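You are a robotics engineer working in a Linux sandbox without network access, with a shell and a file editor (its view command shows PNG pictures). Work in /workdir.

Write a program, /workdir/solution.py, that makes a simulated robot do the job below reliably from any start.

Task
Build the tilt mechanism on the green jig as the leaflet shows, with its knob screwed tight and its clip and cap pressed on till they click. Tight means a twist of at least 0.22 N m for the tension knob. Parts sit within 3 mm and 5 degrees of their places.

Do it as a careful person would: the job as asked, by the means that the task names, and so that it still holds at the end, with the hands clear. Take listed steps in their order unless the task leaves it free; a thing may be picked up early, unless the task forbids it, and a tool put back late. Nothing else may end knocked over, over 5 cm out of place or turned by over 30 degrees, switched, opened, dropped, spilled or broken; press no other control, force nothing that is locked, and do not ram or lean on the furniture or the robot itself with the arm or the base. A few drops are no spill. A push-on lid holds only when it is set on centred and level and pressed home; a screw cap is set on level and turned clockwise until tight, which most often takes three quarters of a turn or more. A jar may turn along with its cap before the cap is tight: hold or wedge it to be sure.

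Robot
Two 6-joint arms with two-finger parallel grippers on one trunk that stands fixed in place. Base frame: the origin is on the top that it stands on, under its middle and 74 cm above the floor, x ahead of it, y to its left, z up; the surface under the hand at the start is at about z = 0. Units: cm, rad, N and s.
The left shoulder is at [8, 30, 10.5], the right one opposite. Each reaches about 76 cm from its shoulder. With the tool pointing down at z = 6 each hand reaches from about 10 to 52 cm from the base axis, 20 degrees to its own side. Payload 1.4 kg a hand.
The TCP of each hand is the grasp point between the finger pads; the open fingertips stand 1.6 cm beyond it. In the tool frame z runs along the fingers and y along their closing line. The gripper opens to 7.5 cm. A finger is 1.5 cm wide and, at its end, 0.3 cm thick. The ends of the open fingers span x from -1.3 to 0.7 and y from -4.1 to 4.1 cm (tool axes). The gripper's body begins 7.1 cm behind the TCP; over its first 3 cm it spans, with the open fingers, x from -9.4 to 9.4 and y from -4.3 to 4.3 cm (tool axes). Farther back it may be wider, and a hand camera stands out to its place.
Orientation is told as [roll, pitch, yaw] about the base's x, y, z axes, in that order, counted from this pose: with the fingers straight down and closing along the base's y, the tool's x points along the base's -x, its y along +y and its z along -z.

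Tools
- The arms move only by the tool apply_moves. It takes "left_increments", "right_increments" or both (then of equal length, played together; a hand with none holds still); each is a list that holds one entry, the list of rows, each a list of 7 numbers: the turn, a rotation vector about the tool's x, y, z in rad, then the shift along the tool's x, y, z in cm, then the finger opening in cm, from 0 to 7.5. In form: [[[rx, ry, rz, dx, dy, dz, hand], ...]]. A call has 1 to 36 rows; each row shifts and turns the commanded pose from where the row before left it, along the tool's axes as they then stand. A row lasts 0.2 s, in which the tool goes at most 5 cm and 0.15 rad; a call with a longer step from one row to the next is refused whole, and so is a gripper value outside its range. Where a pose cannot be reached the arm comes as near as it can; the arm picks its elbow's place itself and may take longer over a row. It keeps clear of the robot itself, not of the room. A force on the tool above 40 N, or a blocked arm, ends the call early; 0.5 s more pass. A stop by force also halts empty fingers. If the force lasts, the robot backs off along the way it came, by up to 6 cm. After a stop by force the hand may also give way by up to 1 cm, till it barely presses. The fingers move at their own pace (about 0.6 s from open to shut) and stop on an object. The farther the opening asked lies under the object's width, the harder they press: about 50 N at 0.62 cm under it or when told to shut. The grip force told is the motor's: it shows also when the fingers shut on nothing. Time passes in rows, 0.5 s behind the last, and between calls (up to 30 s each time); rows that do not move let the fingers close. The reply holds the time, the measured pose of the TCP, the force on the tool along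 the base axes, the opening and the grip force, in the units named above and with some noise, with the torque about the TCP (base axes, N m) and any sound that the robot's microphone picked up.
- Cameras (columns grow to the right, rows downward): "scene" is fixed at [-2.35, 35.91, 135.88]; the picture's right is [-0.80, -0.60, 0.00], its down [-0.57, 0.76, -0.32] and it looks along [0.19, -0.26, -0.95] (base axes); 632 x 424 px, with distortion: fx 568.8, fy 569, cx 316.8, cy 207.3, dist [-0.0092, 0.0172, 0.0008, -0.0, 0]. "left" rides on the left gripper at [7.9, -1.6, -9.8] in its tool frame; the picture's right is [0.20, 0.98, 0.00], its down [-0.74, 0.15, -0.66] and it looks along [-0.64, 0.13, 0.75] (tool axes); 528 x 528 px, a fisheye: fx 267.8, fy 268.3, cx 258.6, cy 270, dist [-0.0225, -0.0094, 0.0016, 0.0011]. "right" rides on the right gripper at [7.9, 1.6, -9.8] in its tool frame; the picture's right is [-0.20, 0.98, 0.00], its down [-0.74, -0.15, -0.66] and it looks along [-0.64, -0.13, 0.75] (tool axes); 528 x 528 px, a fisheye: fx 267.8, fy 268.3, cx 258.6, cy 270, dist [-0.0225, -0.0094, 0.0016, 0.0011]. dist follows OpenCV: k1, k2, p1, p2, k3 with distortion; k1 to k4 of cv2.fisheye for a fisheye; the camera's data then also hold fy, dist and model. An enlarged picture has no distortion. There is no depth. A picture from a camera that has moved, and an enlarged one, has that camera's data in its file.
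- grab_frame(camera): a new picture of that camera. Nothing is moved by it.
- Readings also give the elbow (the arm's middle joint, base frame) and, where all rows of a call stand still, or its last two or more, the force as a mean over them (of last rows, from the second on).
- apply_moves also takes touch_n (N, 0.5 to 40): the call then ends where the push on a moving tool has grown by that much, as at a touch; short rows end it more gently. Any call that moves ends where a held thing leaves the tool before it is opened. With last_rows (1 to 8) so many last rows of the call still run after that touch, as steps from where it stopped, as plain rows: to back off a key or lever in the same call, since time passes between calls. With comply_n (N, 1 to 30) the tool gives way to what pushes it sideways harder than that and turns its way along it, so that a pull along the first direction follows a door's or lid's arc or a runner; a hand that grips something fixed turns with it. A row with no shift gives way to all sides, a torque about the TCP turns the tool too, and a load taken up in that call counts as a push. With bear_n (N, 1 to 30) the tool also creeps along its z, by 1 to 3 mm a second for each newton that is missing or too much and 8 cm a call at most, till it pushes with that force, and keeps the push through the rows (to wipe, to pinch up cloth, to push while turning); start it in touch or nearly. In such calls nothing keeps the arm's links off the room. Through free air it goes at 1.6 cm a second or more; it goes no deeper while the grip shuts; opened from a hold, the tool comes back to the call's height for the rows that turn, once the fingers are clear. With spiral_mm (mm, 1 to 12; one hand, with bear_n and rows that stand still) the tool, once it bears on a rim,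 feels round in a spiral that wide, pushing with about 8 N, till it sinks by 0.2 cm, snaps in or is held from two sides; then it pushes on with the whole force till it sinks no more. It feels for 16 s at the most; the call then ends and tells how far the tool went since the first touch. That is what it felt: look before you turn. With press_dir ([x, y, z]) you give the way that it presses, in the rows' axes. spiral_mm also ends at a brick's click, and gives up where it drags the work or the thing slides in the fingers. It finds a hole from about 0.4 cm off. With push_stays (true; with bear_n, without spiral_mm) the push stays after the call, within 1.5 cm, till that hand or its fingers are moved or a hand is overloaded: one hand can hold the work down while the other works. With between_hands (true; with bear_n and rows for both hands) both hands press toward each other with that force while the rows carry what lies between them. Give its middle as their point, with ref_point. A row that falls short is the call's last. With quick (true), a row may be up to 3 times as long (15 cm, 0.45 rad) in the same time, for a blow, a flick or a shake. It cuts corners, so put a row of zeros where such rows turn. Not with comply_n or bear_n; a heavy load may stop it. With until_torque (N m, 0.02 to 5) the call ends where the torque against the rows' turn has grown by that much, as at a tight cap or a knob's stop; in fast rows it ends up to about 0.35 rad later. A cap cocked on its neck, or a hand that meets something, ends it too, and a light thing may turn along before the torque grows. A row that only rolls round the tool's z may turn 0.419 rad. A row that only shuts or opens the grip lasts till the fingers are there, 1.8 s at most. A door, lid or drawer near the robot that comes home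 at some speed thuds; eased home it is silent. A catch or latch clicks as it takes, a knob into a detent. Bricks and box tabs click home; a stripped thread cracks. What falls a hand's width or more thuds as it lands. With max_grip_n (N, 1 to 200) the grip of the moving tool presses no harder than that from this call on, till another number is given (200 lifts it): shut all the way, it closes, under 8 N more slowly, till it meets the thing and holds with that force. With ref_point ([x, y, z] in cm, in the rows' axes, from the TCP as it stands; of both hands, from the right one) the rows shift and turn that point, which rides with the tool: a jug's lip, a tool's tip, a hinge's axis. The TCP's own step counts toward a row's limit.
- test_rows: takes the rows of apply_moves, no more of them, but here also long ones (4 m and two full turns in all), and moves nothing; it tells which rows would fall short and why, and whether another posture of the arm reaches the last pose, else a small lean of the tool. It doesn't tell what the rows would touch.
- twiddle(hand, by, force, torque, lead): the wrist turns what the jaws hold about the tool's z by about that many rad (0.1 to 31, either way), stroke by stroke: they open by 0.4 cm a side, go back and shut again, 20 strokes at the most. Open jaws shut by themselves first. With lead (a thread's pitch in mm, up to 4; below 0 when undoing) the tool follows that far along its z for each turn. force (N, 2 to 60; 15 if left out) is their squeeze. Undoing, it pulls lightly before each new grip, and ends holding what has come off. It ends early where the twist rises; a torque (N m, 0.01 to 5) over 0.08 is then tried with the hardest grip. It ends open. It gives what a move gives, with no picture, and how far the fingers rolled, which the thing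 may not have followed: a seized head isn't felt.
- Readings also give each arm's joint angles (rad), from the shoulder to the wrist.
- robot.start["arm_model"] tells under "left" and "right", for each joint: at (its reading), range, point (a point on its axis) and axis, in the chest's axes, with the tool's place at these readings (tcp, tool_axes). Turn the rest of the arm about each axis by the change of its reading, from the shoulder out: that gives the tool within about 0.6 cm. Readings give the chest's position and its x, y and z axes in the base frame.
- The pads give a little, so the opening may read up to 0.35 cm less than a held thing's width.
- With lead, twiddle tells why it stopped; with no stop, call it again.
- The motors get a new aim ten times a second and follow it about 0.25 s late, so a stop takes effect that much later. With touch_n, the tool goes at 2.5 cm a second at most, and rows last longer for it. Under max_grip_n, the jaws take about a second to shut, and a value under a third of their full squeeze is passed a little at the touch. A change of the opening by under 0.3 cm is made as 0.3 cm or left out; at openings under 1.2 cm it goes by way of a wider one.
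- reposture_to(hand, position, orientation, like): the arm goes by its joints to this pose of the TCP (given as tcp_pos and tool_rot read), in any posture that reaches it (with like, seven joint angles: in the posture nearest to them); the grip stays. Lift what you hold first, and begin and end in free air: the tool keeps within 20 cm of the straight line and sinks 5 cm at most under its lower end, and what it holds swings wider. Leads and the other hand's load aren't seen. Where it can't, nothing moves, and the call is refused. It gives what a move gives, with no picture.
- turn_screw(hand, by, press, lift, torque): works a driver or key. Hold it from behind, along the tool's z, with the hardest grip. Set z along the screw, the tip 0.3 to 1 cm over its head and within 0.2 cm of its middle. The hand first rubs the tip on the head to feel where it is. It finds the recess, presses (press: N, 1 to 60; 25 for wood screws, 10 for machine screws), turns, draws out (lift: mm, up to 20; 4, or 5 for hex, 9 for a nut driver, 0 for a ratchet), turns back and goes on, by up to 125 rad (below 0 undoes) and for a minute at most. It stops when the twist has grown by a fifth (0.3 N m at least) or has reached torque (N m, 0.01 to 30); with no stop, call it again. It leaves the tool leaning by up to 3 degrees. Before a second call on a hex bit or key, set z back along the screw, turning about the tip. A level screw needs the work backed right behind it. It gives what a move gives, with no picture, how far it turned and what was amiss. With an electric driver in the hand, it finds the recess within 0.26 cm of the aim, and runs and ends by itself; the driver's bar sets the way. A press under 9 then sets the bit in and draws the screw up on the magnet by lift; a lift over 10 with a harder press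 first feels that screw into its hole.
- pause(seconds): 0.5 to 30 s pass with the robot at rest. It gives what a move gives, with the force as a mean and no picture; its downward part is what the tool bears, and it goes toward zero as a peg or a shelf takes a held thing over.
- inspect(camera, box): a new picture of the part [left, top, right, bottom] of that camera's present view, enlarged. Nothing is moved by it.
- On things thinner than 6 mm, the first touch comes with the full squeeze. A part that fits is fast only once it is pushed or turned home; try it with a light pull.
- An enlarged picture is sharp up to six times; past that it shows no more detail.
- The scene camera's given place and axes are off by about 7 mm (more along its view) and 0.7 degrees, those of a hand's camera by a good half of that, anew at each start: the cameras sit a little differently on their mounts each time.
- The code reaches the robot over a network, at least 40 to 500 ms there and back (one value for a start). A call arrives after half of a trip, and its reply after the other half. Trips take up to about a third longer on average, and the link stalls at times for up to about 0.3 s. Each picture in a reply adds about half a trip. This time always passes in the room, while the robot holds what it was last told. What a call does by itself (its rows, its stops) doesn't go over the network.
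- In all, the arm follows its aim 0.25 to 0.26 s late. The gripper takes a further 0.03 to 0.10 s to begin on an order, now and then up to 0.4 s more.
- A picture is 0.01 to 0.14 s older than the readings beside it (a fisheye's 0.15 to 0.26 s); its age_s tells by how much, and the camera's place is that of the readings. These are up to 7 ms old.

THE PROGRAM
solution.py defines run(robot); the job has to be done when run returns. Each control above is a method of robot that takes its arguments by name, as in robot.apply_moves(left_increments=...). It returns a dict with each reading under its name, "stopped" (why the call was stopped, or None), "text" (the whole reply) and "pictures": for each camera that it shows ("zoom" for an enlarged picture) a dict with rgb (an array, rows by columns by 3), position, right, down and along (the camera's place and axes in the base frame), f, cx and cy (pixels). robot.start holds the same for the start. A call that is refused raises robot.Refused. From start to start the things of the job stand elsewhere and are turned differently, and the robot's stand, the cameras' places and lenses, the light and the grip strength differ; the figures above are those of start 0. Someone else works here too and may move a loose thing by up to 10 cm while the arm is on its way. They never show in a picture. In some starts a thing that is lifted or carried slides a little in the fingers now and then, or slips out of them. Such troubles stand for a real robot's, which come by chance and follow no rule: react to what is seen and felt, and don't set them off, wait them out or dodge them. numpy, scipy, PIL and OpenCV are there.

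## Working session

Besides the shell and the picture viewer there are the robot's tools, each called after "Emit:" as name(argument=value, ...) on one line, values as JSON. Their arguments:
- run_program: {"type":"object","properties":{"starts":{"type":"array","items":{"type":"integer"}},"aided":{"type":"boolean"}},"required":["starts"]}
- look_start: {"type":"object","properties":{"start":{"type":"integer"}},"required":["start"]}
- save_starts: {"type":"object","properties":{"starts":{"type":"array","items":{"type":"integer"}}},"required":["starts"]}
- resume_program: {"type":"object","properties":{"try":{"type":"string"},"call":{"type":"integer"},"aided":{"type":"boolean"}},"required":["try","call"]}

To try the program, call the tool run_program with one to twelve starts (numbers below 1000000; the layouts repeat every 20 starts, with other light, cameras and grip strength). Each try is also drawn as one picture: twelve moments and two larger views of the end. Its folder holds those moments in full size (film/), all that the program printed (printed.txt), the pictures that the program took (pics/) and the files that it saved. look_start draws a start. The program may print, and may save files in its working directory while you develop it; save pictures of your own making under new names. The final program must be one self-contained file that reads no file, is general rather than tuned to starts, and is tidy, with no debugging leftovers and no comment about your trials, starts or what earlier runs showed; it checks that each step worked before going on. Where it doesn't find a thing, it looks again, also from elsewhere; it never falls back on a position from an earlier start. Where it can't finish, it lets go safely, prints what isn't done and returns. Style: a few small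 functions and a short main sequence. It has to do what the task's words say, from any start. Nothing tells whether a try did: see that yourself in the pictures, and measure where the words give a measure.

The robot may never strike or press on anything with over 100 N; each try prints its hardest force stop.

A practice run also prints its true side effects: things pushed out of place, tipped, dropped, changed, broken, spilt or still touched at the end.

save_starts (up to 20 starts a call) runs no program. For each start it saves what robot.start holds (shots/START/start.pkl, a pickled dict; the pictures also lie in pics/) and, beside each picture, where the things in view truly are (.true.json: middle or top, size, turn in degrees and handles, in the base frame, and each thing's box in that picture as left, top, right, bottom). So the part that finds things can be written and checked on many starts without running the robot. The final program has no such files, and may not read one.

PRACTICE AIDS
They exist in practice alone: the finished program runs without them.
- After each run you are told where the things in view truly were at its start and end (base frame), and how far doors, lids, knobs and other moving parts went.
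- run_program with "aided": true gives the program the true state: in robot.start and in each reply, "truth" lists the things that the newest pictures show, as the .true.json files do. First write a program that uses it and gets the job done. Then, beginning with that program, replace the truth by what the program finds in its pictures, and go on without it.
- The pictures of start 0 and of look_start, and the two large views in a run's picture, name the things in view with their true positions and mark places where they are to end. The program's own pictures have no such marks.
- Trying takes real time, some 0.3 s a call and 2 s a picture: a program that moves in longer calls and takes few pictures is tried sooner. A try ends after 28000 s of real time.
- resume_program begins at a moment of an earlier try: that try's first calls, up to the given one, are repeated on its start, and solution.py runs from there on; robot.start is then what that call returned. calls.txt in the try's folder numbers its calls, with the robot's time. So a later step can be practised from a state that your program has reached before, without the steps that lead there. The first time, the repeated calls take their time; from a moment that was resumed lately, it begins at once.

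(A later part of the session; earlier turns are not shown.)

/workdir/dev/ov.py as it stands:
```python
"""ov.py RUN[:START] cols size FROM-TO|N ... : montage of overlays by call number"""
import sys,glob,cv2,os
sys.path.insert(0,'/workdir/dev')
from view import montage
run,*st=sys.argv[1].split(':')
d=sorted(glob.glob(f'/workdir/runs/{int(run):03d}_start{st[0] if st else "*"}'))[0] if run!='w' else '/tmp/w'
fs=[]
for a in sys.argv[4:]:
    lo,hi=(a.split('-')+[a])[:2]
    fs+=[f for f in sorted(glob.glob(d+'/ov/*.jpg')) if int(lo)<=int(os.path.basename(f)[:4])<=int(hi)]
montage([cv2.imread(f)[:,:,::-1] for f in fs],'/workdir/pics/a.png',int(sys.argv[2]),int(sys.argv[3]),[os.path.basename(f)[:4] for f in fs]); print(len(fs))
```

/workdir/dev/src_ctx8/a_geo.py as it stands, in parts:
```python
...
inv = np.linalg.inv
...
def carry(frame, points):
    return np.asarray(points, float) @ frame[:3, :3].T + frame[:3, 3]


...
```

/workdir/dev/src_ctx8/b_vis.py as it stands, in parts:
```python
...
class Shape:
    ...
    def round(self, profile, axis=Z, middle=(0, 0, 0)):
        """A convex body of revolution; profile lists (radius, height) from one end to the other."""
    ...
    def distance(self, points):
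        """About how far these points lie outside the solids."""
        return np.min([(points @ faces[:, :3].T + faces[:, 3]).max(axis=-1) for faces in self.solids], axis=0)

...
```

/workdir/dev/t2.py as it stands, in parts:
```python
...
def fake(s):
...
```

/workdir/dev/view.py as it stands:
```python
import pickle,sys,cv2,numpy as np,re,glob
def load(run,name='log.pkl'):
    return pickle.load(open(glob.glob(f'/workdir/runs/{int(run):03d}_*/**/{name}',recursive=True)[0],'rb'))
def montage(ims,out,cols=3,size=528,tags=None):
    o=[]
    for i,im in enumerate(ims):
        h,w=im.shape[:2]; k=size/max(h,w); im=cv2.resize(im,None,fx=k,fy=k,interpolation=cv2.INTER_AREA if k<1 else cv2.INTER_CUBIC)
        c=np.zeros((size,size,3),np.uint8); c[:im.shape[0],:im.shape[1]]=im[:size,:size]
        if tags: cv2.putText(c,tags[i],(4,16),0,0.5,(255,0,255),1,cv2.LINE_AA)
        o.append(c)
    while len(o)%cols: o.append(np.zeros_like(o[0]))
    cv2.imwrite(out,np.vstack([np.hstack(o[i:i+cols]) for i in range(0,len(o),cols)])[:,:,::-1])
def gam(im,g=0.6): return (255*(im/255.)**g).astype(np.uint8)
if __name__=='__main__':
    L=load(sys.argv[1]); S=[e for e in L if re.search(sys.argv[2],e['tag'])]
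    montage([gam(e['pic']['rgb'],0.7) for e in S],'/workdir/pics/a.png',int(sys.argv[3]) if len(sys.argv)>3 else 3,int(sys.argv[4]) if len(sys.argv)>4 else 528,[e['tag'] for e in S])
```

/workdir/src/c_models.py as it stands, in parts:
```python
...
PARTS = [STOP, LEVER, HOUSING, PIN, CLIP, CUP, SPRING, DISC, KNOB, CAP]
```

```bash
cd /workdir/src; cat b_vis.py
```

```text
# ---------------------------------------------------------------- shapes

class Shape:
    """Edges to be matched in pictures, and convex solids that hide them."""

    def __init__(self):
        self.marks = np.zeros((0, 9))
        self.tubes, self.walls, self.solids, self.hulls, self.skin = [], [], [], [], np.zeros((0, 3))

    def line(self, start, end, tint=(0, 0, 0), pitch=0.3):
        """A straight edge. tint is the colour step from its right to its left, seen from above."""
        self.marks = np.vstack([self.marks, line_marks(start, end, pitch, tint)])
        return self

    def loop(self, points, tint=(0, 0, 0), pitch=0.3):
        for start, end in zip(points, np.roll(points, -1, axis=0)):
            self.line(start, end, tint, pitch)
        return self

    def ring(self, middle, radius, axis=Z, tint=(0, 0, 0)):
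        count = int(np.clip(radius * 32, 10, 48))
        spokes = circle(axis, count)
        marks = np.c_[middle + radius * spokes, np.cross(axis, spokes), np.tile(tint, (count, 1))]
        self.marks = np.vstack([self.marks, marks])
        return self

    def tube(self, start, end, radius, facing=np.zeros(3), tint=np.zeros(3)):
        """A cylinder's side, or the quarter of it that faces this way; its outline depends on the eye."""
        self.tubes.append((start, end, radius, facing, tint))
        return self

    def pillow(self, xs, ys, zs, radius):
        """A block with rounded edges."""
        ways = np.array(list(itertools.product((-1, 1), repeat=3)))
        corners = np.array(list(itertools.product(xs, ys, zs))) - radius * ways
        for first, second in itertools.combinations(range(8), 2):
            if (ways[first] != ways[second]).sum() == 1:
                self.tube(corners[first], corners[second], radius, ways[first] + ways[second])
        return self.solid(corners + 0.7 * radius * ways)

    def slab(self, outline, low, high, tint, pitch=0.5):
        """A slab of which only the outline shows; tint is the colour step into it."""
        for start, end in zip(outline, np.roll(outline, -1, axis=0)):
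            self.walls.append([line_marks((*start, z), (*end, z), pitch, tint) for z in (low, high)])
        return self

    def solid(self, points):
        hull = ConvexHull(points)
        self.solids.append(np.unique(hull.equations.round(6), axis=0))
        self.hulls.append(hull.points)
        sides = {tuple(sorted(pair)) for corners in hull.simplices for pair in itertools.combinations(corners, 2)}
        skin = np.vstack([hull.points] + [line_marks(*hull.points[list(side)], 1.0)[:, :3] for side in sorted(sides)])
        self.skin = np.vstack([self.skin, skin[np.unique(skin.round(), axis=0, return_index=True)[1]]])
        return self

    def block(self, xs, ys, zs):
        return self.solid(np.array(list(itertools.product(xs, ys, zs)), float))

    def prism(self, outline, low, high):
        """An upright convex prism with all its edges."""
        bottom, top = (np.c_[outline, np.full(len(outline), z)] for z in (low, high))
        for start, end in zip(bottom, top):
            self.line(start, end)
        return self.loop(bottom).loop(top).solid(np.vstack([bottom, top]))

    def round(self, profile, axis=Z, middle=(0, 0, 0)):
        """A convex body of revolution; profile lists (radius, height) from one end to the other."""
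        stations = [(radius, middle + axis * height) for radius, height in profile]
        for radius, place in stations:
            self.ring(place, radius, axis)
        for (radius, start), (next_radius, end) in zip(stations, stations[1:]):
            if abs(radius - next_radius) < 0.01:
                self.tube(start, end, radius)
        return self.solid(np.vstack([place + radius * circle(axis, 16) for radius, place in stations]))

    def add(self, other, place):
        """Takes in the solids of another shape that stands at this pose."""
        self.solids += [faces @ inv(place) for faces in other.solids]
        self.skin = np.vstack([self.skin, carry(place, other.skin)])
        return self

    def edges(self, eye):
        """The marks, with the outlines of the round bodies as they are seen from eye."""
        marks = [self.marks]
        for foot, top in self.walls:
            way = 1 if foot[0, 4] * (eye[0] - foot[0, 0]) > foot[0, 3] * (eye[1] - foot[0, 1]) else -1
            for rim, side in ((foot, way), (top, -way)):
                if side * (eye[2] - rim[0, 2]) > 0:
                    marks.append(rim * np.repeat([1, 1, side], 3))
        for start, end, radius, facing, tint in self.tubes:
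            axis = (end - start) / norm(end - start)
            toward = eye - start - axis * (axis @ (eye - start))
            share = min(radius / norm(toward), 0.99)
            toward /= norm(toward)
            for side in (-1, 1):
                out = radius * (share * toward + side * np.sqrt(1 - share ** 2) * np.cross(axis, toward))
                if out @ facing >= 0.66 * radius * norm(facing):
                    marks.append(line_marks(start + out, end + out, 0.2, side * tint))
        return np.vstack(marks)

    def distance(self, points):
        """About how far these points lie outside the solids."""
        return np.min([(points @ faces[:, :3].T + faces[:, 3]).max(axis=-1) for faces in self.solids], axis=0)

    def hides(self, eye, points, margin):
        """Which points lie behind a solid that is grown by margin."""
        hidden = np.zeros(len(points), bool)
        for faces in self.solids:
            outside = points @ faces[:, :3].T + faces[:, 3] - margin
            rate = (eye - points) @ faces[:, :3].T
            rate[np.abs(rate) < 1e-9] = 1e-9
            cross = -outside / rate
            enter = np.where(rate < 0, cross, 0).max(axis=1, initial=0)
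            leave = np.where(rate > 0, cross, 1).min(axis=1, initial=1)
            hidden |= enter < leave
        return hidden


def circle(axis, count):
    first = np.cross(axis, Y if abs(axis[1]) < 0.9 else X)
    angles = (np.arange(count)[:, None] + 0.5) * 2 * np.pi / count
    return np.cos(angles) * first + np.sin(angles) * np.cross(axis, first)


def line_marks(start, end, pitch, tint=(0, 0, 0)):
    along = np.subtract(end, start, dtype=float)
    count = max(1, int(norm(along) / pitch))
    places = start + along * (np.arange(count)[:, None] + 0.5) / count
    return np.c_[places, np.tile(np.r_[along / norm(along), tint], (count, 1))]


def rectangle(x, y, half_x, half_y, z=None):
    corners = np.array([(1, -1), (1, 1), (-1, 1), (-1, -1)]) * (half_x, half_y) + (x, y)
    return corners if z is None else np.c_[corners, np.full(4, z)]


# ---------------------------------------------------------------- pictures

GAMMA = 1.6


class Picture:
    """One picture with its camera's pose, and the placed shapes that hide a part of it."""

    def __init__(self, data, camera, blockers=()):
        self.data, self.pose, self.blockers = data, camera, list(blockers)
        self.size = np.array(data["rgb"].shape[1::-1])
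        self.light = cv2.GaussianBlur((data["rgb"].astype(np.float32) / 255) ** GAMMA, (0, 0), 0.8)
        self.tone = np.log(255 * self.light ** (1 / GAMMA) + 16)

    def pixels(self, points):
        local = (np.reshape(points, (-1, 3)) - self.pose[:3, 3]) @ self.pose[:3, :3]
        return lens_pixels(self.data, local)

    def shows(self, pixels, border=3):
        inside = ((pixels > border) & (pixels < self.size - 1 - border)).all(axis=-1)
        if self.data.get("model") == "fisheye":
            inside &= norm(pixels - self.size / 2, axis=-1) < 0.535 * self.size[0] - border
        return inside

    def scale(self, point):
        """Pixels to the cm at this point."""
        ray = point - self.pose[:3, 3]
        depth = norm(ray) if self.data.get("model") == "fisheye" else ray @ self.pose[:3, 2]
        return self.data["f"] / max(depth, 1.0)

    def outline(self, shape, frame, blockers=()):
        """The shape's visible marks, their pixels and their normals in the picture."""
        eye = carry(inv(frame), self.pose[:3, 3])
        marks = shape.edges(eye)
        marks = marks[~shape.hides(eye, marks[:, :3], -0.045)]
        points = carry(frame, marks[:, :3])
        pixels = self.pixels(points)
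        along = self.pixels(points + 0.02 * marks[:, 3:6] @ frame[:3, :3].T) - pixels
        length = norm(along, axis=1)
        good = self.shows(pixels) & (length > 0.005 * self.scale(frame[:3, 3]))
        for other, place in self.blockers + list(blockers):
            back = inv(place)
            good &= ~other.hides(carry(back, self.pose[:3, 3]), carry(back, points), 0.03)
        normals = np.c_[along[:, 1], -along[:, 0]] / np.maximum(length, 1e-9)[:, None]
        return marks[good], pixels[good], normals[good]

    def find_edges(self, pixels, normals, tints, reach):
        """Offset and strength of the best edge within reach of each pixel, along its normal."""
        step = max(0.5, reach / 12)
        offsets = np.arange(-reach - 3 * step, reach + 3.01 * step, step)
        across = pixels[:, None] + offsets[None, :, None] * normals[:, None]
        along = np.c_[-normals[:, 1], normals[:, 0]][:, None]
        light = sum(sample(self.light, across + side * along) for side in (-2, 0, 2)) / 3
        tone = np.log(255 * light ** (1 / GAMMA) + 16)
        change, offsets = tone[:, 3:] - tone[:, :-3], (offsets[3:] + offsets[:-3]) / 2
        strength = np.where(tints.any(axis=1)[:, None], np.einsum("nsc,nc->ns", change, tints), norm(change, axis=2))
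        slope = norm(light[:, 3:] - light[:, :-3], axis=2)
        before, here, after = slope[:, :-2], slope[:, 1:-1], slope[:, 2:]
        peak = np.where((here > before) & (here >= after), np.maximum(strength[:, 1:-1], 0), 0)
        rows = np.arange(len(pixels))
        best = np.argmax(np.sqrt(peak) * np.exp(-(offsets[1:-1] / reach) ** 2), axis=1)
        before, here, after = before[rows, best], here[rows, best], after[rows, best]
        fine = np.clip(0.5 * (before - after) / np.minimum(before - 2 * here + after, -1e-6), -0.5, 0.5)
        return offsets[1:-1][best] + fine * step, peak[rows, best]


def shoot(robot, name, camera, point, radius, blockers=()):
    """A new picture of the camera that stands at this pose: the whole one, or enlarged around a point."""
    if point is None:
        return Picture(robot.grab_frame(camera=name)["pictures"][name], camera, blockers)
    lens, local = robot.start["pictures"][name], carry(inv(camera), [point])
    size = np.array(lens["rgb"].shape[1::-1])
    half = np.clip(lens["f"] * radius / norm(local), size.min() / 12, size.min() / 3)
    middle = np.clip(lens_pixels(lens, local)[0], half, size - half)
    box = np.r_[middle - half, middle + half].round().astype(int).tolist()
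    return Picture(robot.inspect(camera=name, box=box)["pictures"]["zoom"], camera, blockers)


def camera_pose(data):
    return pose(data["position"], squared([data["right"], data["down"], data["along"]]))


def lens_pixels(lens, local):
    """Pixels of points that are given in the camera's axes."""
    k = lens.get("dist", np.zeros(5))
    if lens.get("model") == "fisheye":
        radius = norm(local[:, :2], axis=1) + 1e-9
        angle = np.arctan2(radius, local[:, 2])
        stretch = angle * np.polyval([k[3], k[2], k[1], k[0], 1], np.minimum(angle, 1.3) ** 2) / radius
        plane = local[:, :2] * stretch[:, None]
    else:
        plane = local[:, :2] / np.maximum(local[:, 2:], 0.01)
        square = np.minimum((plane ** 2).sum(axis=1, keepdims=True), 1.0)
        plane = plane * (1 + k[0] * square + k[1] * square ** 2) + 2 * plane * (plane @ [[k[3]], [k[2]]]) \
            + square * [k[3], k[2]]
    return plane * [lens["f"], lens.get("fy", lens["f"])] + [lens["cx"], lens["cy"]]


def sample(image, pixels):
    return cv2.remap(image, pixels.astype(np.float32), None, cv2.INTER_LINEAR, borderMode=cv2.BORDER_REPLICATE)


# ---------------------------------------------------------------- fitting shapes to pictures

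class Fit:
    """A fitted pose, the share of the visible marks that lie on edges, and the pose's covariance."""

    def __init__(self, frame, share=0.0, count=0, covariance=np.eye(6)):
        self.pose, self.share, self.count, self.covariance = frame, share, count, covariance


def merit(fit):
    return fit.count * fit.share


def refine(shape, pictures, frame, spread, reaches, blockers=(), anchor=None):
    """Moves the shape's edges onto the pictures' edges; spread is the pose's uncertainty about anchor."""
    anchor = frame if anchor is None else anchor
    spread = np.asarray(spread, float)
    prior = np.diag(spread ** -2.0) if spread.ndim == 1 else inv(spread)
    for reach in reaches:
        matches = []
        for picture in pictures:
            marks, pixels, normals = picture.outline(shape, frame, blockers)
            if len(marks):
                window = max(2.0, reach * picture.scale(frame[:3, 3]))
                offsets, strength = picture.find_edges(pixels, normals, marks[:, 6:], window)
                weight = np.clip((strength - 0.015) / 0.06, 0, 1)
                matches.append((picture, marks[:, :3], pixels + offsets[:, None] * normals, normals, weight, window))
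        if not matches:
            return Fit(frame)
        for _ in range(3):
            normal, pull, hits = prior.copy(), -prior @ gap(anchor, frame), []
            for picture, points, targets, normals, weight, window in matches:
                def misses(step):
                    return ((picture.pixels(carry(nudged(frame, step), points)) - targets) * normals).sum(axis=1)
                miss = misses(np.zeros(6))
                slopes = np.array([(misses(step) - miss) / 1e-4 for step in 1e-4 * np.eye(6)]).T
                slack = max(0.6, 0.3 * window)
                trust = weight / (1 + (miss / slack) ** 2) ** 2 / (3 * slack) ** 2
                normal += slopes.T @ (slopes * trust[:, None])
                pull -= slopes.T @ (miss * trust)
                hits.append(weight * (np.abs(miss) < max(1.0, 0.025 * picture.scale(frame[:3, 3]))))
            frame = nudged(frame, np.linalg.solve(normal, pull))
    hits = np.concatenate(hits)
    return Fit(frame, hits.mean(), hits.sum(), inv(normal))


def slide(shape, picture, frames, reach, grain, blockers=(), keep=3):
    """Slides each pose's outline over the picture, shrunk to grain pixels a cm; the best matches, best first."""
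    place = frames[0][:3, 3]
    shrink = min(1.0, grain / picture.scale(place))
    tone = cv2.resize(picture.tone, None, fx=shrink, fy=shrink, interpolation=cv2.INTER_AREA)
    span = int(reach * picture.scale(place) * shrink) + 1
    maps = np.pad(edge_maps(tone), ((0, 0), (span + 1,) * 2, (span + 1,) * 2))
    found = []
    for frame in frames:
        marks, pixels, normals = picture.outline(shape, frame, blockers)
        if len(marks) < 10:
            continue
        votes = np.zeros((2 * span + 1,) * 2, np.float32)
        cells = np.round((pixels + 0.5) * shrink + 0.5).astype(int)
        for (column, row), way in zip(cells, way_index(normals)):
            votes += maps[way, row:row + 2 * span + 1, column:column + 2 * span + 1]
        row, column = np.unravel_index(np.argmax(votes), votes.shape)
        shift = np.array([column - span, row - span]) / shrink
        found.append((votes.max() / len(marks), frame, carry(frame, marks[:, :3].mean(axis=0)), shift))
    return [dragged(picture, *match) for _, *match in sorted(found, key=lambda item: -item[0])[:keep]]


def dragged(picture, frame, point, shift):
    """The pose moved across the line of sight so that point shifts by these pixels."""
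    ray = point - picture.pose[:3, 3]
    goal, move = picture.pixels(point)[0] + shift, np.zeros(3)
    for _ in range(3):
        here = picture.pixels(point + move)[0]
        slopes = (picture.pixels(point + move + 0.01 * np.eye(3)) - here).T / 0.01
        move += np.linalg.solve(np.vstack([slopes, ray]), np.r_[goal - here, 0])
    return shifted(frame, move)


def edge_maps(tone):
    """For each of eight directions, how clearly an edge runs across it, from 0 to 1."""
    across, down = (cv2.Sobel(tone, cv2.CV_32F, *order) / 8 for order in ((1, 0), (0, 1)))
    total = np.sqrt((across ** 2 + down ** 2).sum(axis=2)) + 1e-6
    maps = []
    for angle in np.arange(8) * np.pi / 8:
        part = norm(across * np.cos(angle) + down * np.sin(angle), axis=2)
        maps.append(part / (part + 0.05) * (part / total) ** 6)
    return np.array([cv2.GaussianBlur(one, (0, 0), 0.6) for one in maps], np.float32)


def way_index(normals):
    return np.round(np.arctan2(normals[:, 1], normals[:, 0]) * 8 / np.pi).astype(int) % 8


def locate(shape, pictures, guess, spread, reach, variants=(), blockers=()):
    """Searches the first picture within reach of the guess and its variants, then fits the shape to all pictures."""
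    ray = guess[:3, 3] - pictures[0].pose[:3, 3]
    depth = 0.6 * reach * ray / norm(ray)
    starts = [shifted(start, way * depth) for way in (0, -1, 1) for start in (guess, *variants)]
    starts = [guess] + slide(shape, pictures[0], starts, reach, max(12.0, 25.0 / reach), blockers)
    reaches = [max(0.05, min(reach / 4, 1.0) * 0.65 ** step) for step in range(7)]
    return max((refine(shape, pictures, start, spread, reaches, blockers, guess) for start in starts),
               key=merit)
```

```bash
cd /workdir/dev; cat > t7.py <<'E'
from t2 import *
for s in range(20):
    cell=fake(s); out=[]
    for part in PARTS:
        for other in PARTS[:PARTS.index(part)]:
            pts=carry(inv(other.seat)@cell.places[part], part.shape.skin)
            d=min(other.shape.distance(pts+z*Z).min() for z in np.arange(0,3,.5))
            if d<3: out.append(f'{part.name}-{other.name} {d:.2f} at {cell.places[part][:3,3].round(2)}')
    print(s,out)
E
python3 t7.py; grep -n 'TROUBLE\|plan \|DROP\|>>\|hover\| grip \|FED\|CONFIRM\|jig 0' ../runs/029_start153/notes.txt | sed -n '1,12p;60,100p' | cut -c1-200
```

```text
0 []
1 ['knob cap-height lever 0.24 at [-14.3   7.    0. ]']
2 []
3 []
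4 []
5 []
6 []
7 ['tension knob-height lever 2.10 at [-18.3   3.1   0. ]']
8 []
9 []
10 ['knob cap-height lever 2.22 at [-16.6   7.6   0. ]']
11 []
12 []
13 ['knob cap-height lever -0.57 at [-13.8   5.3   0. ]']
14 []
15 []
16 []
17 []
18 []
19 ['rocker housing-height lever 1.81 at [-25.41  -5.32   0.  ]']
1:   0 DROPS ['pivot pin']
2:   4 guess green jig 0.63 [41.00 8.33 0.00]
4:   6 scene jig 0.92 [0.54 0.06 0.01 0.01 0.01 0.72]
69: 119 plan rubber stop 0.05 left 2.20 -0.00 0.05 [0.00 7.40 1.30] [0.00 0.00 0.00] goal tilt 0.00 True
71: 123 hover [0.10 -0.12 -0.00 -0.16 0.20 -0.06]
74: 133 grip 1.95 15.50 [0.60 0.00 -0.10] [0.16 0.00 2.06]
78: 141    jig 0.94 515.64 [0.20 0.18 -0.04 -0.23 0.08 -0.21]
81: 147    jig 0.93 500.91 [0.29 0.06 -0.11 -0.29 0.02 -0.17]
94: 159    jig 0.95 420.56 [0.08 0.18 -0.22 -0.36 -0.06 -0.20]
96: 159 FED rubber stop -0.05 False [-0.34 -0.99 0.01 0.02 0.04 -0.05] TRUE [-0.10 7.40 2.10] yaw -31.0 tilt 1
98: 164 CONFIRM rubber stop 1.00 [-0.03 -0.21 -0.00 0.05 0.10 0.04] TRUE [-0.10 7.40 2.00] yaw -30.0 tilt 0
100: 169 plan height lever 1.47 left 2.20 2.76 0.15 [0.08 4.07 1.30] [0.00 0.00 0.00] goal tilt 0.00 True
323: 540 grip 2.33 52.90 [-0.10 -1.10 0.00] [2.98 -0.02 5.25]
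327: 548    jig 0.61 106.05 [-0.62 0.09 -0.37 0.02 -0.16 -0.02]
350: 567    >> apply_moves heard: snap
352: 571    jig 0.89 141.27 [-0.06 0.05 -0.30 -0.00 -0.31 -0.13]
354: 571 FED pin clip 0.06 True [-0.12 -0.40 -0.72 -0.05 0.03 0.06] TRUE [3.90 -0.50 4.10] yaw -88.0 tilt 0
356: 580 plan spring cup 1.01 left 4.20 -1.05 0.35 [0.00 -6.20 5.38] [0.00 0.00 0.00] goal tilt 0.00 True
358: 585 hover [-0.33 0.04 0.00 0.04 -0.24 0.16]
361: 594 grip 4.09 52.40 [-0.70 -0.70 0.20] [0.33 -0.00 1.97]
365: 602    jig 0.88 384.91 [-0.20 0.40 0.03 -0.02 -0.10 -0.32]
368: 608    jig 0.84 362.69 [-0.22 0.50 0.20 0.03 0.05 -0.33]
392: 631    jig 0.83 228.15 [0.13 0.57 0.24 -0.06 0.11 -0.36]
394: 631 FED spring cup 0.05 False [-0.75 -0.17 -0.04 0.06 -0.00 0.05] TRUE [0.10 -6.20 6.00] yaw -88.0 tilt 1
396: 636 CONFIRM spring cup 0.93 [-0.35 -0.41 0.00 0.14 -0.03 0.16] TRUE [0.10 -6.20 6.00] yaw -88.0 tilt 0
398: 641 plan tension spring 1.17 right 3.40 -0.00 0.45 [0.00 -6.20 5.68] [0.00 0.00 0.00] goal tilt 0.00 True
404: 648 hover [-0.02 -0.03 -0.00 -0.63 -0.38 -0.20]
407: 657 grip 3.25 51.60 [-1.10 0.10 0.60] [0.62 0.00 2.89]
411: 665    jig 0.84 411.00 [-0.10 -0.12 -0.10 0.11 -0.20 -0.04]
441: 694    jig 0.89 310.29 [-0.08 -0.23 0.02 -0.02 -0.19 -0.11]
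443: 694 FED tension spring 0.02 False [1.07 -1.21 -0.34 0.38 0.11 0.02] TRUE [0.00 -6.40 7.70] yaw 171.0 tilt 1
445: 699 CONFIRM tension spring 0.84 [0.45 -1.18 0.00 0.23 0.23 -0.02] TRUE [0.00 -6.30 7.70] yaw 172.0 tilt 0
447: 704 plan thrust disc 1.02 left 3.80 -1.31 0.45 [0.00 -6.20 9.68] [0.00 0.00 0.00] goal tilt 0.00 True
449: 709 hover [-0.22 0.10 0.00 0.24 -0.16 -0.04]
452: 719 grip 3.63 52.10 [0.60 1.30 1.20] [0.43 -0.00 1.86]
456: 727    jig 0.87 291.32 [-0.33 0.34 -0.05 -0.02 -0.13 -0.41]
459: 731    jig 0.90 273.89 [-0.34 0.44 0.16 0.06 0.00 -0.45]
475: 746    jig 0.83 257.69 [-0.24 0.37 0.28 0.00 0.00 -0.47]
477: 746 FED thrust disc 0.14 False [-0.54 0.05 -0.16 0.03 0.06 0.14] TRUE [0.10 -6.20 10.20] yaw -9.0 tilt 1
479: 751 CONFIRM thrust disc 0.98 [-0.36 -0.41 0.00 0.11 0.01 0.24] TRUE [0.10 -6.20 10.10] yaw -9.0 tilt 0
481: 756 plan tension knob 0.36 left 4.99 -0.74 0.35 [0.00 -6.20 10.58] [0.00 0.00 0.00] goal tilt 0.00 True
485: 762 hover [-0.22 -0.14 4.90 0.18 -0.32 0.14]
488: 772 grip 4.84 52.50 [0.40 2.00 -0.60] [0.45 -0.00 2.26]
492: 780    jig 0.92 256.75 [-0.08 0.54 0.19 0.06 0.04 -0.35]
495: 786    jig 0.91 250.85 [-0.10 0.51 0.23 0.09 0.07 -0.36]
508: 798    jig 0.93 242.70 [-0.03 0.60 0.18 -0.00 0.13 -0.38]
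510: 798 FED tension knob 0.65 False [-0.39 0.10 0.04 0.14 -0.17 0.64] TRUE [0.00 -6.20 12.80] yaw 90.0 tilt 0
527: 879    >> apply_moves stopped in row 11 (left hand): the torque grew by the amount asked; the commanded pose is now the measured one
533: 893 plan knob cap 1.52 left 3.20 -0.79 0.45 [0.00 -6.20 12.80] [0.00 0.00 0.00] goal tilt 0.00 True
535: 897 hover [0.08 0.26 -0.00 -0.07 -0.08 0.20]
538: 909 grip 3.04 51.80 [0.00 0.00 0.20] [0.65 -0.00 2.48]
542: 917    jig 0.31 79.50 [-0.06 0.30 0.19 -0.01 0.12 -0.33]
545: 922    jig 0.32 80.78 [-0.00 0.24 0.23 0.04 0.12 -0.27]
```

```bash
cd /workdir/dev; sed -n '100,135p;533,552p' ../runs/029_start153/notes.txt | cut -c1-200; ls ../runs/029_start153/ov | sed -n '1,400p' | awk -F_ '$1>890 && $1<925' 
```

```text
 169 plan height lever 1.47 left 2.20 2.76 0.15 [0.08 4.07 1.30] [0.00 0.00 0.00] goal tilt 0.00 True
 173 examine height lever left 0.72 173.20 [-28.74 37.22 -0.00] 159.84 RIGHT 0.87 -1.2
 174 guess height lever 0.46 [-29.08 37.06 0.00]
 175 examine height lever left 0.76 179.39 [-28.65 37.22 0.13] 158.07 RIGHT 0.75 -2.9
 175 hover [-0.03 -0.08 -0.23 -0.03 -0.15 0.15]
 178 sight height lever 0.38 84.02 [0.00 0.00 -2.19 -0.13 0.17 0.13] 0.26
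 183 sight height lever 0.35 149.54 [-0.00 0.03 -0.22 0.00 0.01 0.13] 0.39
 185 grip 0.68 52.10 [0.60 1.90 2.20] [0.19 -0.00 1.84]
 185 TROUBLE the height lever isn't between the fingers
 189 plan height lever 1.47 left 2.20 2.76 0.15 [0.08 4.07 1.30] [0.00 0.00 0.00] goal tilt 0.00 True
 193 fallen height lever left 0.43 105.44 0 est-true [4.26 -0.82 -0.01] tilt 0 est tilt 0.01
 194 guess height lever 0.48 [-33.74 39.40 0.00]
 195 fallen height lever left 0.76 167.15 0 est-true [-0.70 0.14 0.15] tilt 0 est tilt 0.23
 195 hover [0.06 0.30 -2.46 -4.89 2.27 0.04]
 197 plan height lever 1.34 left 2.20 2.72 0.15 [0.08 4.07 1.30] [0.00 0.00 0.00] goal tilt 0.00 True
 201 fallen height lever left 0.64 154.65 0 est-true [-0.78 0.13 0.20] tilt 0 est tilt 0.21
 201 hover [-0.08 -0.43 0.92 -0.12 -0.09 0.01]
 204 sight height lever 0.81 186.14 [0.01 0.17 -0.34 -0.04 0.03 -0.18] -0.01
 215 sight height lever 0.71 310.51 [0.15 0.45 -0.22 0.18 -0.08 0.13] 0.13
 219 grip 2.11 51.90 [0.00 -0.30 0.60] [0.54 0.00 2.46]
 223    refit 0.70 270.33 [-0.04 -2.00 0.91 -0.06 0.01 -0.03] slid 0.79 305.47 [-0.07 -3.04 1.08 -0.22 0.02 0.03] TAKEN
 223 CHECKPOINT height lever held
 224 PECK height lever [0.00 0.00 0.00]
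 228    jig 0.95 488.77 [0.18 0.19 -0.05 -0.26 0.01 -0.27]
 228    refit 0.81 232.73 [-0.07 0.87 -0.53 0.02 0.03 -0.05] slid 0.83 237.16 [0.10 1.54 -0.77 0.04 0.03 -0.08] 
 228 align miss [0.17 -0.55 -0.69 -0.25 -0.03 -0.62] est-true [0.18 0.13 -0.27] tilt 2
 232    jig 0.95 468.69 [0.19 0.03 -0.16 -0.26 -0.07 -0.20]
 232    refit 0.75 213.39 [-0.00 0.99 -0.57 0.01 0.02 -0.04] slid 0.79 219.05 [0.20 2.16 -0.98 0.05 0.03 -0.08] 
 232 align miss [-0.04 -0.59 -0.52 0.01 -0.08 0.20] est-true [0.12 0.10 -0.30] tilt 1
 232    push 1.65 lag 0.00 off [0.04 0.59 0.52 -0.04 0.07 1.65] [3.20 -2.00 0.00] 2.11
 233    push 1.45 lag 0.01 off [-0.14 0.20 0.26 -0.00 -0.01 1.45] [5.10 -2.70 0.20] 2.11
 234    push 1.17 lag -0.07 off [0.09 -0.03 0.11 -0.03 -0.03 1.17] [5.10 -2.50 0.10] 2.11
 235    push 0.80 lag 0.06 off [-0.03 -0.09 0.10 -0.04 0.00 0.80] [1.20 -1.80 -1.10] 2.11
 236    push 0.46 lag 0.22 off [-0.15 -0.25 0.02 0.07 0.02 0.46] [2.00 -0.30 0.80] 2.11
 237    push 0.22 lag 0.32 off [-0.15 -0.36 0.02 0.10 0.01 0.22] [-0.30 0.60 0.80] 2.11
 238    push 0.09 lag 0.41 off [-0.03 -0.09 -0.02 -0.02 0.04 0.09] [1.30 -1.00 3.50] 2.11
 893 plan knob cap 1.52 left 3.20 -0.79 0.45 [0.00 -6.20 12.80] [0.00 0.00 0.00] goal tilt 0.00 True
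 897 examine knob cap left 0.88 99.76 [-13.87 5.22 0.18] -0.13 RIGHT 0.21 0.0
 897 hover [0.08 0.26 -0.00 -0.07 -0.08 0.20]
 901 sight knob cap 0.87 100.16 [0.08 0.23 -0.00 -0.07 0.03 -0.04] 0.14
 907 sight knob cap 0.96 111.97 [0.10 0.26 -0.00 -0.01 -0.02 0.01] 0.15
 909 grip 3.04 51.80 [0.00 0.00 0.20] [0.65 -0.00 2.48]
 912    refit 0.84 86.74 [0.06 0.66 -0.30 0.02 0.02 -0.02] slid 0.85 87.18 [0.05 0.71 -0.37 0.02 0.02 -0.01] 
 912 CHECKPOINT knob cap held
 913 PECK knob cap [0.00 0.00 0.00]
 917    jig 0.31 79.50 [-0.06 0.30 0.19 -0.01 0.12 -0.33]
 917    refit 0.89 184.00 [0.06 1.53 -0.24 0.04 0.01 -0.01] slid 0.89 186.00 [0.07 1.61 -0.30 0.03 0.02 -0.01] 
 917 align miss [-0.30 -0.87 -0.97 0.05 -0.05 -0.51] est-true [0.03 -0.04 0.04] tilt 1
 922    jig 0.32 80.78 [-0.00 0.24 0.23 0.04 0.12 -0.27]
 922    refit 0.92 188.93 [0.05 1.52 -0.24 0.04 0.01 -0.01] slid 0.91 190.00 [0.03 1.58 -0.25 0.03 0.02 0.00] 
 922 align miss [0.17 -0.11 -0.94 -0.02 -0.11 0.11] est-true [0.03 0.01 0.03] tilt 0
 922    push 1.39 lag 0.00 off [-0.17 0.11 0.94 0.03 0.11 1.39] [3.80 -3.40 2.50] 3.04
 923    push 1.37 lag 0.18 off [-0.18 0.13 0.60 0.11 0.05 1.37] [3.60 -3.70 2.00] 3.04
 924    push 1.02 lag 0.02 off [-0.08 0.27 0.06 -0.04 0.02 1.02] [2.70 -2.90 -0.80] 3.04
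 925    push 0.83 lag 0.04 off [-0.03 0.05 -0.09 -0.03 -0.06 0.83] [6.00 -4.70 3.00] 3.04
 926    push 0.32 lag 0.02 off [-0.07 0.07 -0.12 -0.07 -0.08 0.32] [5.10 -3.90 3.30] 3.04
0897_117.jpg
0901_118.jpg
0907_119.jpg
0912_120.jpg
0922_121.jpg
0922_122.jpg
```

```bash
cd /workdir/dev; sed -n '135,146p' ../runs/029_start153/notes.txt | cut -c1-200; python3 ov.py 029:153 4 420 897-912; grep -n 'FED height lever\|CONFIRM height' ../runs/029_start153/notes.txt
```

```text
 238    push 0.09 lag 0.41 off [-0.03 -0.09 -0.02 -0.02 0.04 0.09] [1.30 -1.00 3.50] 2.11
 238    press 0.00 0.59 lag 0.28 off [0.00 0.00 0.00 0.00 0.00 0.00] [1.30 -1.00 3.50] 2.11
 239    press 0.31 0.59 lag 0.27 off [-0.00 -0.11 -0.00 0.02 0.06 -0.31] [1.20 1.00 3.20] 2.11
 240    press 0.45 0.59 lag 0.44 off [-0.06 -0.23 -0.01 -0.02 0.02 -0.45] [3.50 -1.40 11.80] 2.11
 241    press 0.50 0.59 lag 0.69 off [-0.12 -0.28 -0.02 -0.04 0.02 -0.50] [3.30 -1.40 14.30] 2.11
 245    jig 0.92 404.99 [0.09 0.20 -0.09 -0.27 -0.02 -0.29]
 245    refit 0.57 149.46 [-0.06 0.14 -0.09 -0.03 0.02 0.02] slid 0.72 193.39 [0.29 4.15 -1.16 0.09 0.02 -0.13] TAKEN
 245 FED height lever -0.11 False [-0.56 2.51 0.41 -0.09 -0.01 -0.11] TRUE [-5.50 4.00 2.30] yaw -90.0 tilt 2
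 250 sight height lever 0.79 176.00 [0.04 3.83 0.15 -0.09 -0.14 0.00] 1.02
 250 CONFIRM height lever 0.79 [0.04 3.83 0.15 -0.09 -0.14 0.00] TRUE [-5.50 4.00 2.20] yaw -90.0 tilt 2
 250 CHECKPOINT rocker housing
 255 plan rocker housing 2.96 left 3.73 1.14 0.05 [-18.00 16.00 0.00] [0.00 0.00 0.00] goal tilt 0.00 False
4
142: 245 FED height lever -0.11 False [-0.56 2.51 0.41 -0.09 -0.01 -0.11] TRUE [-5.50 4.00 2.30] yaw -90.0 tilt 2
144: 250 CONFIRM height lever 0.79 [0.04 3.83 0.15 -0.09 -0.14 0.00] TRUE [-5.50 4.00 2.20] yaw -90.0 tilt 2
```

View /workdir/pics/a.png

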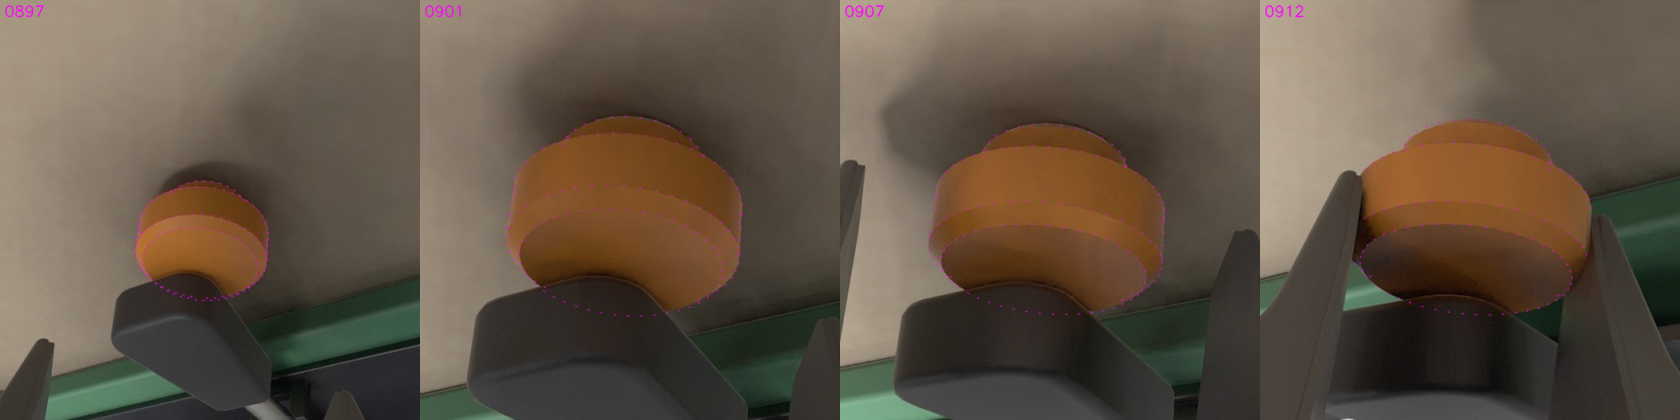

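```bash
cd /workdir/runs; for d in 02[6-9]_*; do grep -H -B3 '>> apply_moves stopped' $d/notes.txt | grep -v 'torque grew' | grep -B3 'stopped' | grep -v '^--' | cut -c1-230; done | grep -v 'stroke\|turned\|twist' | head -70; echo; cat 02[0-9]_*/notes.txt | grep '    jig 0\|    jig 1' | awk '{print $3}' | sort -n | awk '{a[NR]=$1} END{print NR, a[1],a[5],a[10],a[20],a[40],a[80],a[int(NR/2)]}'; grep -c '    jig 0.[0-4]' 02[0-9]_*/notes.txt | grep -v ':0'
```

```text
026_start146/notes.txt- 168 sight height lever 0.48 167.70 [-0.07 0.10 0.27 -0.19 0.19 0.01] 0.27
026_start146/notes.txt- 173 grip 2.10 49.40 [5.50 2.10 1.00] [0.26 -0.00 1.77]
026_start146/notes.txt- 177    refit 0.42 130.62 [-0.02 0.83 0.29 -0.02 0.01 -0.02] slid 0.69 224.71 [0.16 0.79 -0.05 0.35 0.02 1.05] TAKEN
026_start146/notes.txt: 188    >> apply_moves stopped in row 1 (left hand): the force on the tool passed its limit at 40 N (the readings are from after the stop); the commanded pose is now the measured one
026_start146/notes.txt- 199 hover [-0.00 0.03 -0.10 0.05 0.15 -0.21]
026_start146/notes.txt- 202 sight height lever 0.62 132.58 [0.01 -0.02 0.77 0.27 0.03 -0.21] -0.42
026_start146/notes.txt- 213 sight height lever 0.52 209.02 [0.02 -0.01 -0.11 -0.27 -0.07 -0.16] -0.58
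026_start146/notes.txt: 220    >> apply_moves stopped in row 1 (left hand): the force on the tool passed its limit at 40 N (the readings are from after the stop); the commanded pose is now the measured one
026_start158/notes.txt-1062 fallen tension spring right 0.39 22.91 1 est-true [-0.97 0.11 0.26] tilt 0 est tilt 88.44
026_start158/notes.txt-1062 hover [-1.42 3.50 -0.00 0.52 0.44 -0.35]
026_start158/notes.txt-1065 sight tension spring 0.43 34.22 [-0.01 0.00 0.00 0.92 0.15 -0.06] -0.19
026_start158/notes.txt:1067    >> apply_moves stopped in row 1 (right hand): the force on the tool passed its limit at 40 N (the readings are from after the stop); the commanded pose is now the measured one
027_start142/notes.txt- 262 hover [1.99 -2.31 0.13 -0.21 -0.35 -0.07]
027_start142/notes.txt- 266 sight height lever 0.68 165.29 [-0.14 0.18 -0.57 0.08 -0.08 -0.43] -0.52
027_start142/notes.txt- 276 sight height lever 0.71 173.08 [-0.06 0.09 -0.06 0.20 0.24 -0.29] -0.80
027_start142/notes.txt: 285    >> apply_moves stopped in row 1 (left hand): the force on the tool passed its limit at 40 N (the readings are from after the stop); the commanded pose is now the measured one
027_start143/notes.txt- 269 fallen rubber stop right 0.74 58.13 1 est-true [-0.12 0.08 -0.22] tilt 90 est tilt 89.97
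027_start143/notes.txt- 269 hover [0.36 10.74 -0.34 0.36 0.20 -0.36]
027_start143/notes.txt- 272 sight rubber stop 0.68 45.91 [0.16 2.74 -0.15 0.15 -0.51 -0.15] 1.49
027_start143/notes.txt: 275    >> apply_moves stopped in row 1 (right hand): the force on the tool passed its limit at 43 N (the readings are from after the stop); the commanded pose is now the measured one
027_start143/notes.txt- 277 sight rubber stop 0.77 52.13 [-0.07 1.70 0.10 0.02 -0.04 -0.14] 1.35
027_start143/notes.txt: 278    >> apply_moves stopped in row 2 (right hand): the force on the tool passed its limit at 40 N (the readings are from after the stop); the commanded pose is now the measured one
028_start145/notes.txt- 180 grip 2.12 56.70 [1.70 0.10 10.50] [0.19 -0.00 2.10]
028_start145/notes.txt- 184    refit 0.80 296.93 [-0.04 -0.02 -0.39 0.05 0.04 -0.02] slid 0.81 297.66 [0.00 -0.08 -0.42 0.05 0.05 -0.01] 
028_start145/notes.txt- 184 CHECKPOINT height lever held
028_start145/notes.txt: 185    >> apply_moves stopped in row 8 (left hand): the held thing left the tool; the commanded pose is now the measured one
028_start145/notes.txt- 946 sight knob cap 0.81 100.74 [-0.01 0.57 -0.00 -0.24 -0.11 -0.16] 2.96
028_start145/notes.txt- 957 grip 3.04 57.20 [-0.80 0.90 1.90] [-0.43 0.02 0.52]
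028_start145/notes.txt- 960    refit 0.32 39.02 [-0.01 0.25 0.01 -0.03 0.01 -0.00] slid 0.78 95.33 [-0.37 -0.93 0.91 0.06 0.01 -0.41] TAKEN
028_start145/notes.txt: 964    >> apply_moves stopped in row 2 (left hand): the force on the tool passed its limit at 45 N (the readings are from after the stop); the commanded pose is now the measured one
029_start104/notes.txt- 671 fallen pin clip right 0.92 23.00 2 est-true [-1.73 1.56 -0.95] tilt 99 est tilt 60.98
029_start104/notes.txt- 671 hover [-4.59 -5.38 -1.92 -0.90 1.52 -0.02]
029_start104/notes.txt- 678 sight pin clip 0.67 4.00 [-0.07 0.03 -1.17 0.19 0.58 0.00] 0.19
029_start104/notes.txt: 679    >> apply_moves stopped in row 2 (right hand): the force on the tool passed its limit at 41 N (the readings are from after the stop); the commanded pose is now the measured one
029_start139/notes.txt- 324 grip 2.14 52.60 [-0.10 0.50 -1.20] [0.43 0.01 2.55]
029_start139/notes.txt- 328    refit 0.75 273.66 [-0.11 0.35 0.51 0.07 0.04 -0.07] slid 0.81 288.76 [0.10 0.71 0.25 0.28 0.02 -0.36] 
029_start139/notes.txt- 328 CHECKPOINT height lever held
029_start139/notes.txt: 329    >> apply_moves stopped in row 8 (left hand): the held thing left the tool; the commanded pose is now the measured one
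029_start139/notes.txt- 718 hover [0.04 -0.06 -0.50 -0.05 -0.29 -0.35]
029_start139/notes.txt- 721 sight pin clip 0.73 102.66 [0.06 0.04 -0.47 0.01 0.02 0.28] 0.26
029_start139/notes.txt- 731 sight pin clip 0.69 93.06 [0.04 0.10 -0.23 -0.11 -0.03 -0.38] -0.12
029_start139/notes.txt: 739    >> apply_moves stopped in row 1 (left hand): the force on the tool passed its limit at 42 N (the readings are from after the stop); the commanded pose is now the measured one
029_start152/notes.txt- 474 hover [0.06 0.08 -0.38 -0.11 -0.47 -0.07]
029_start152/notes.txt- 477 sight pin clip 0.72 105.00 [0.02 0.01 -0.01 0.02 0.05 -0.02] 0.25
029_start152/notes.txt- 487 sight pin clip 0.73 103.00 [-0.18 0.10 -0.11 -0.13 -0.15 -0.21] 0.03
029_start152/notes.txt: 490    >> apply_moves stopped in row 1 (left hand): the force on the tool passed its limit at 43 N (the readings are from after the stop); the commanded pose is now the measured one

1239 0.26 0.35 0.39 0.54 0.59 0.71 0.89
026_start158/notes.txt:1
027_start142/notes.txt:5
028_start148/notes.txt:3
029_start104/notes.txt:2
029_start139/notes.txt:2
029_start147/notes.txt:1
029_start153/notes.txt:3
```

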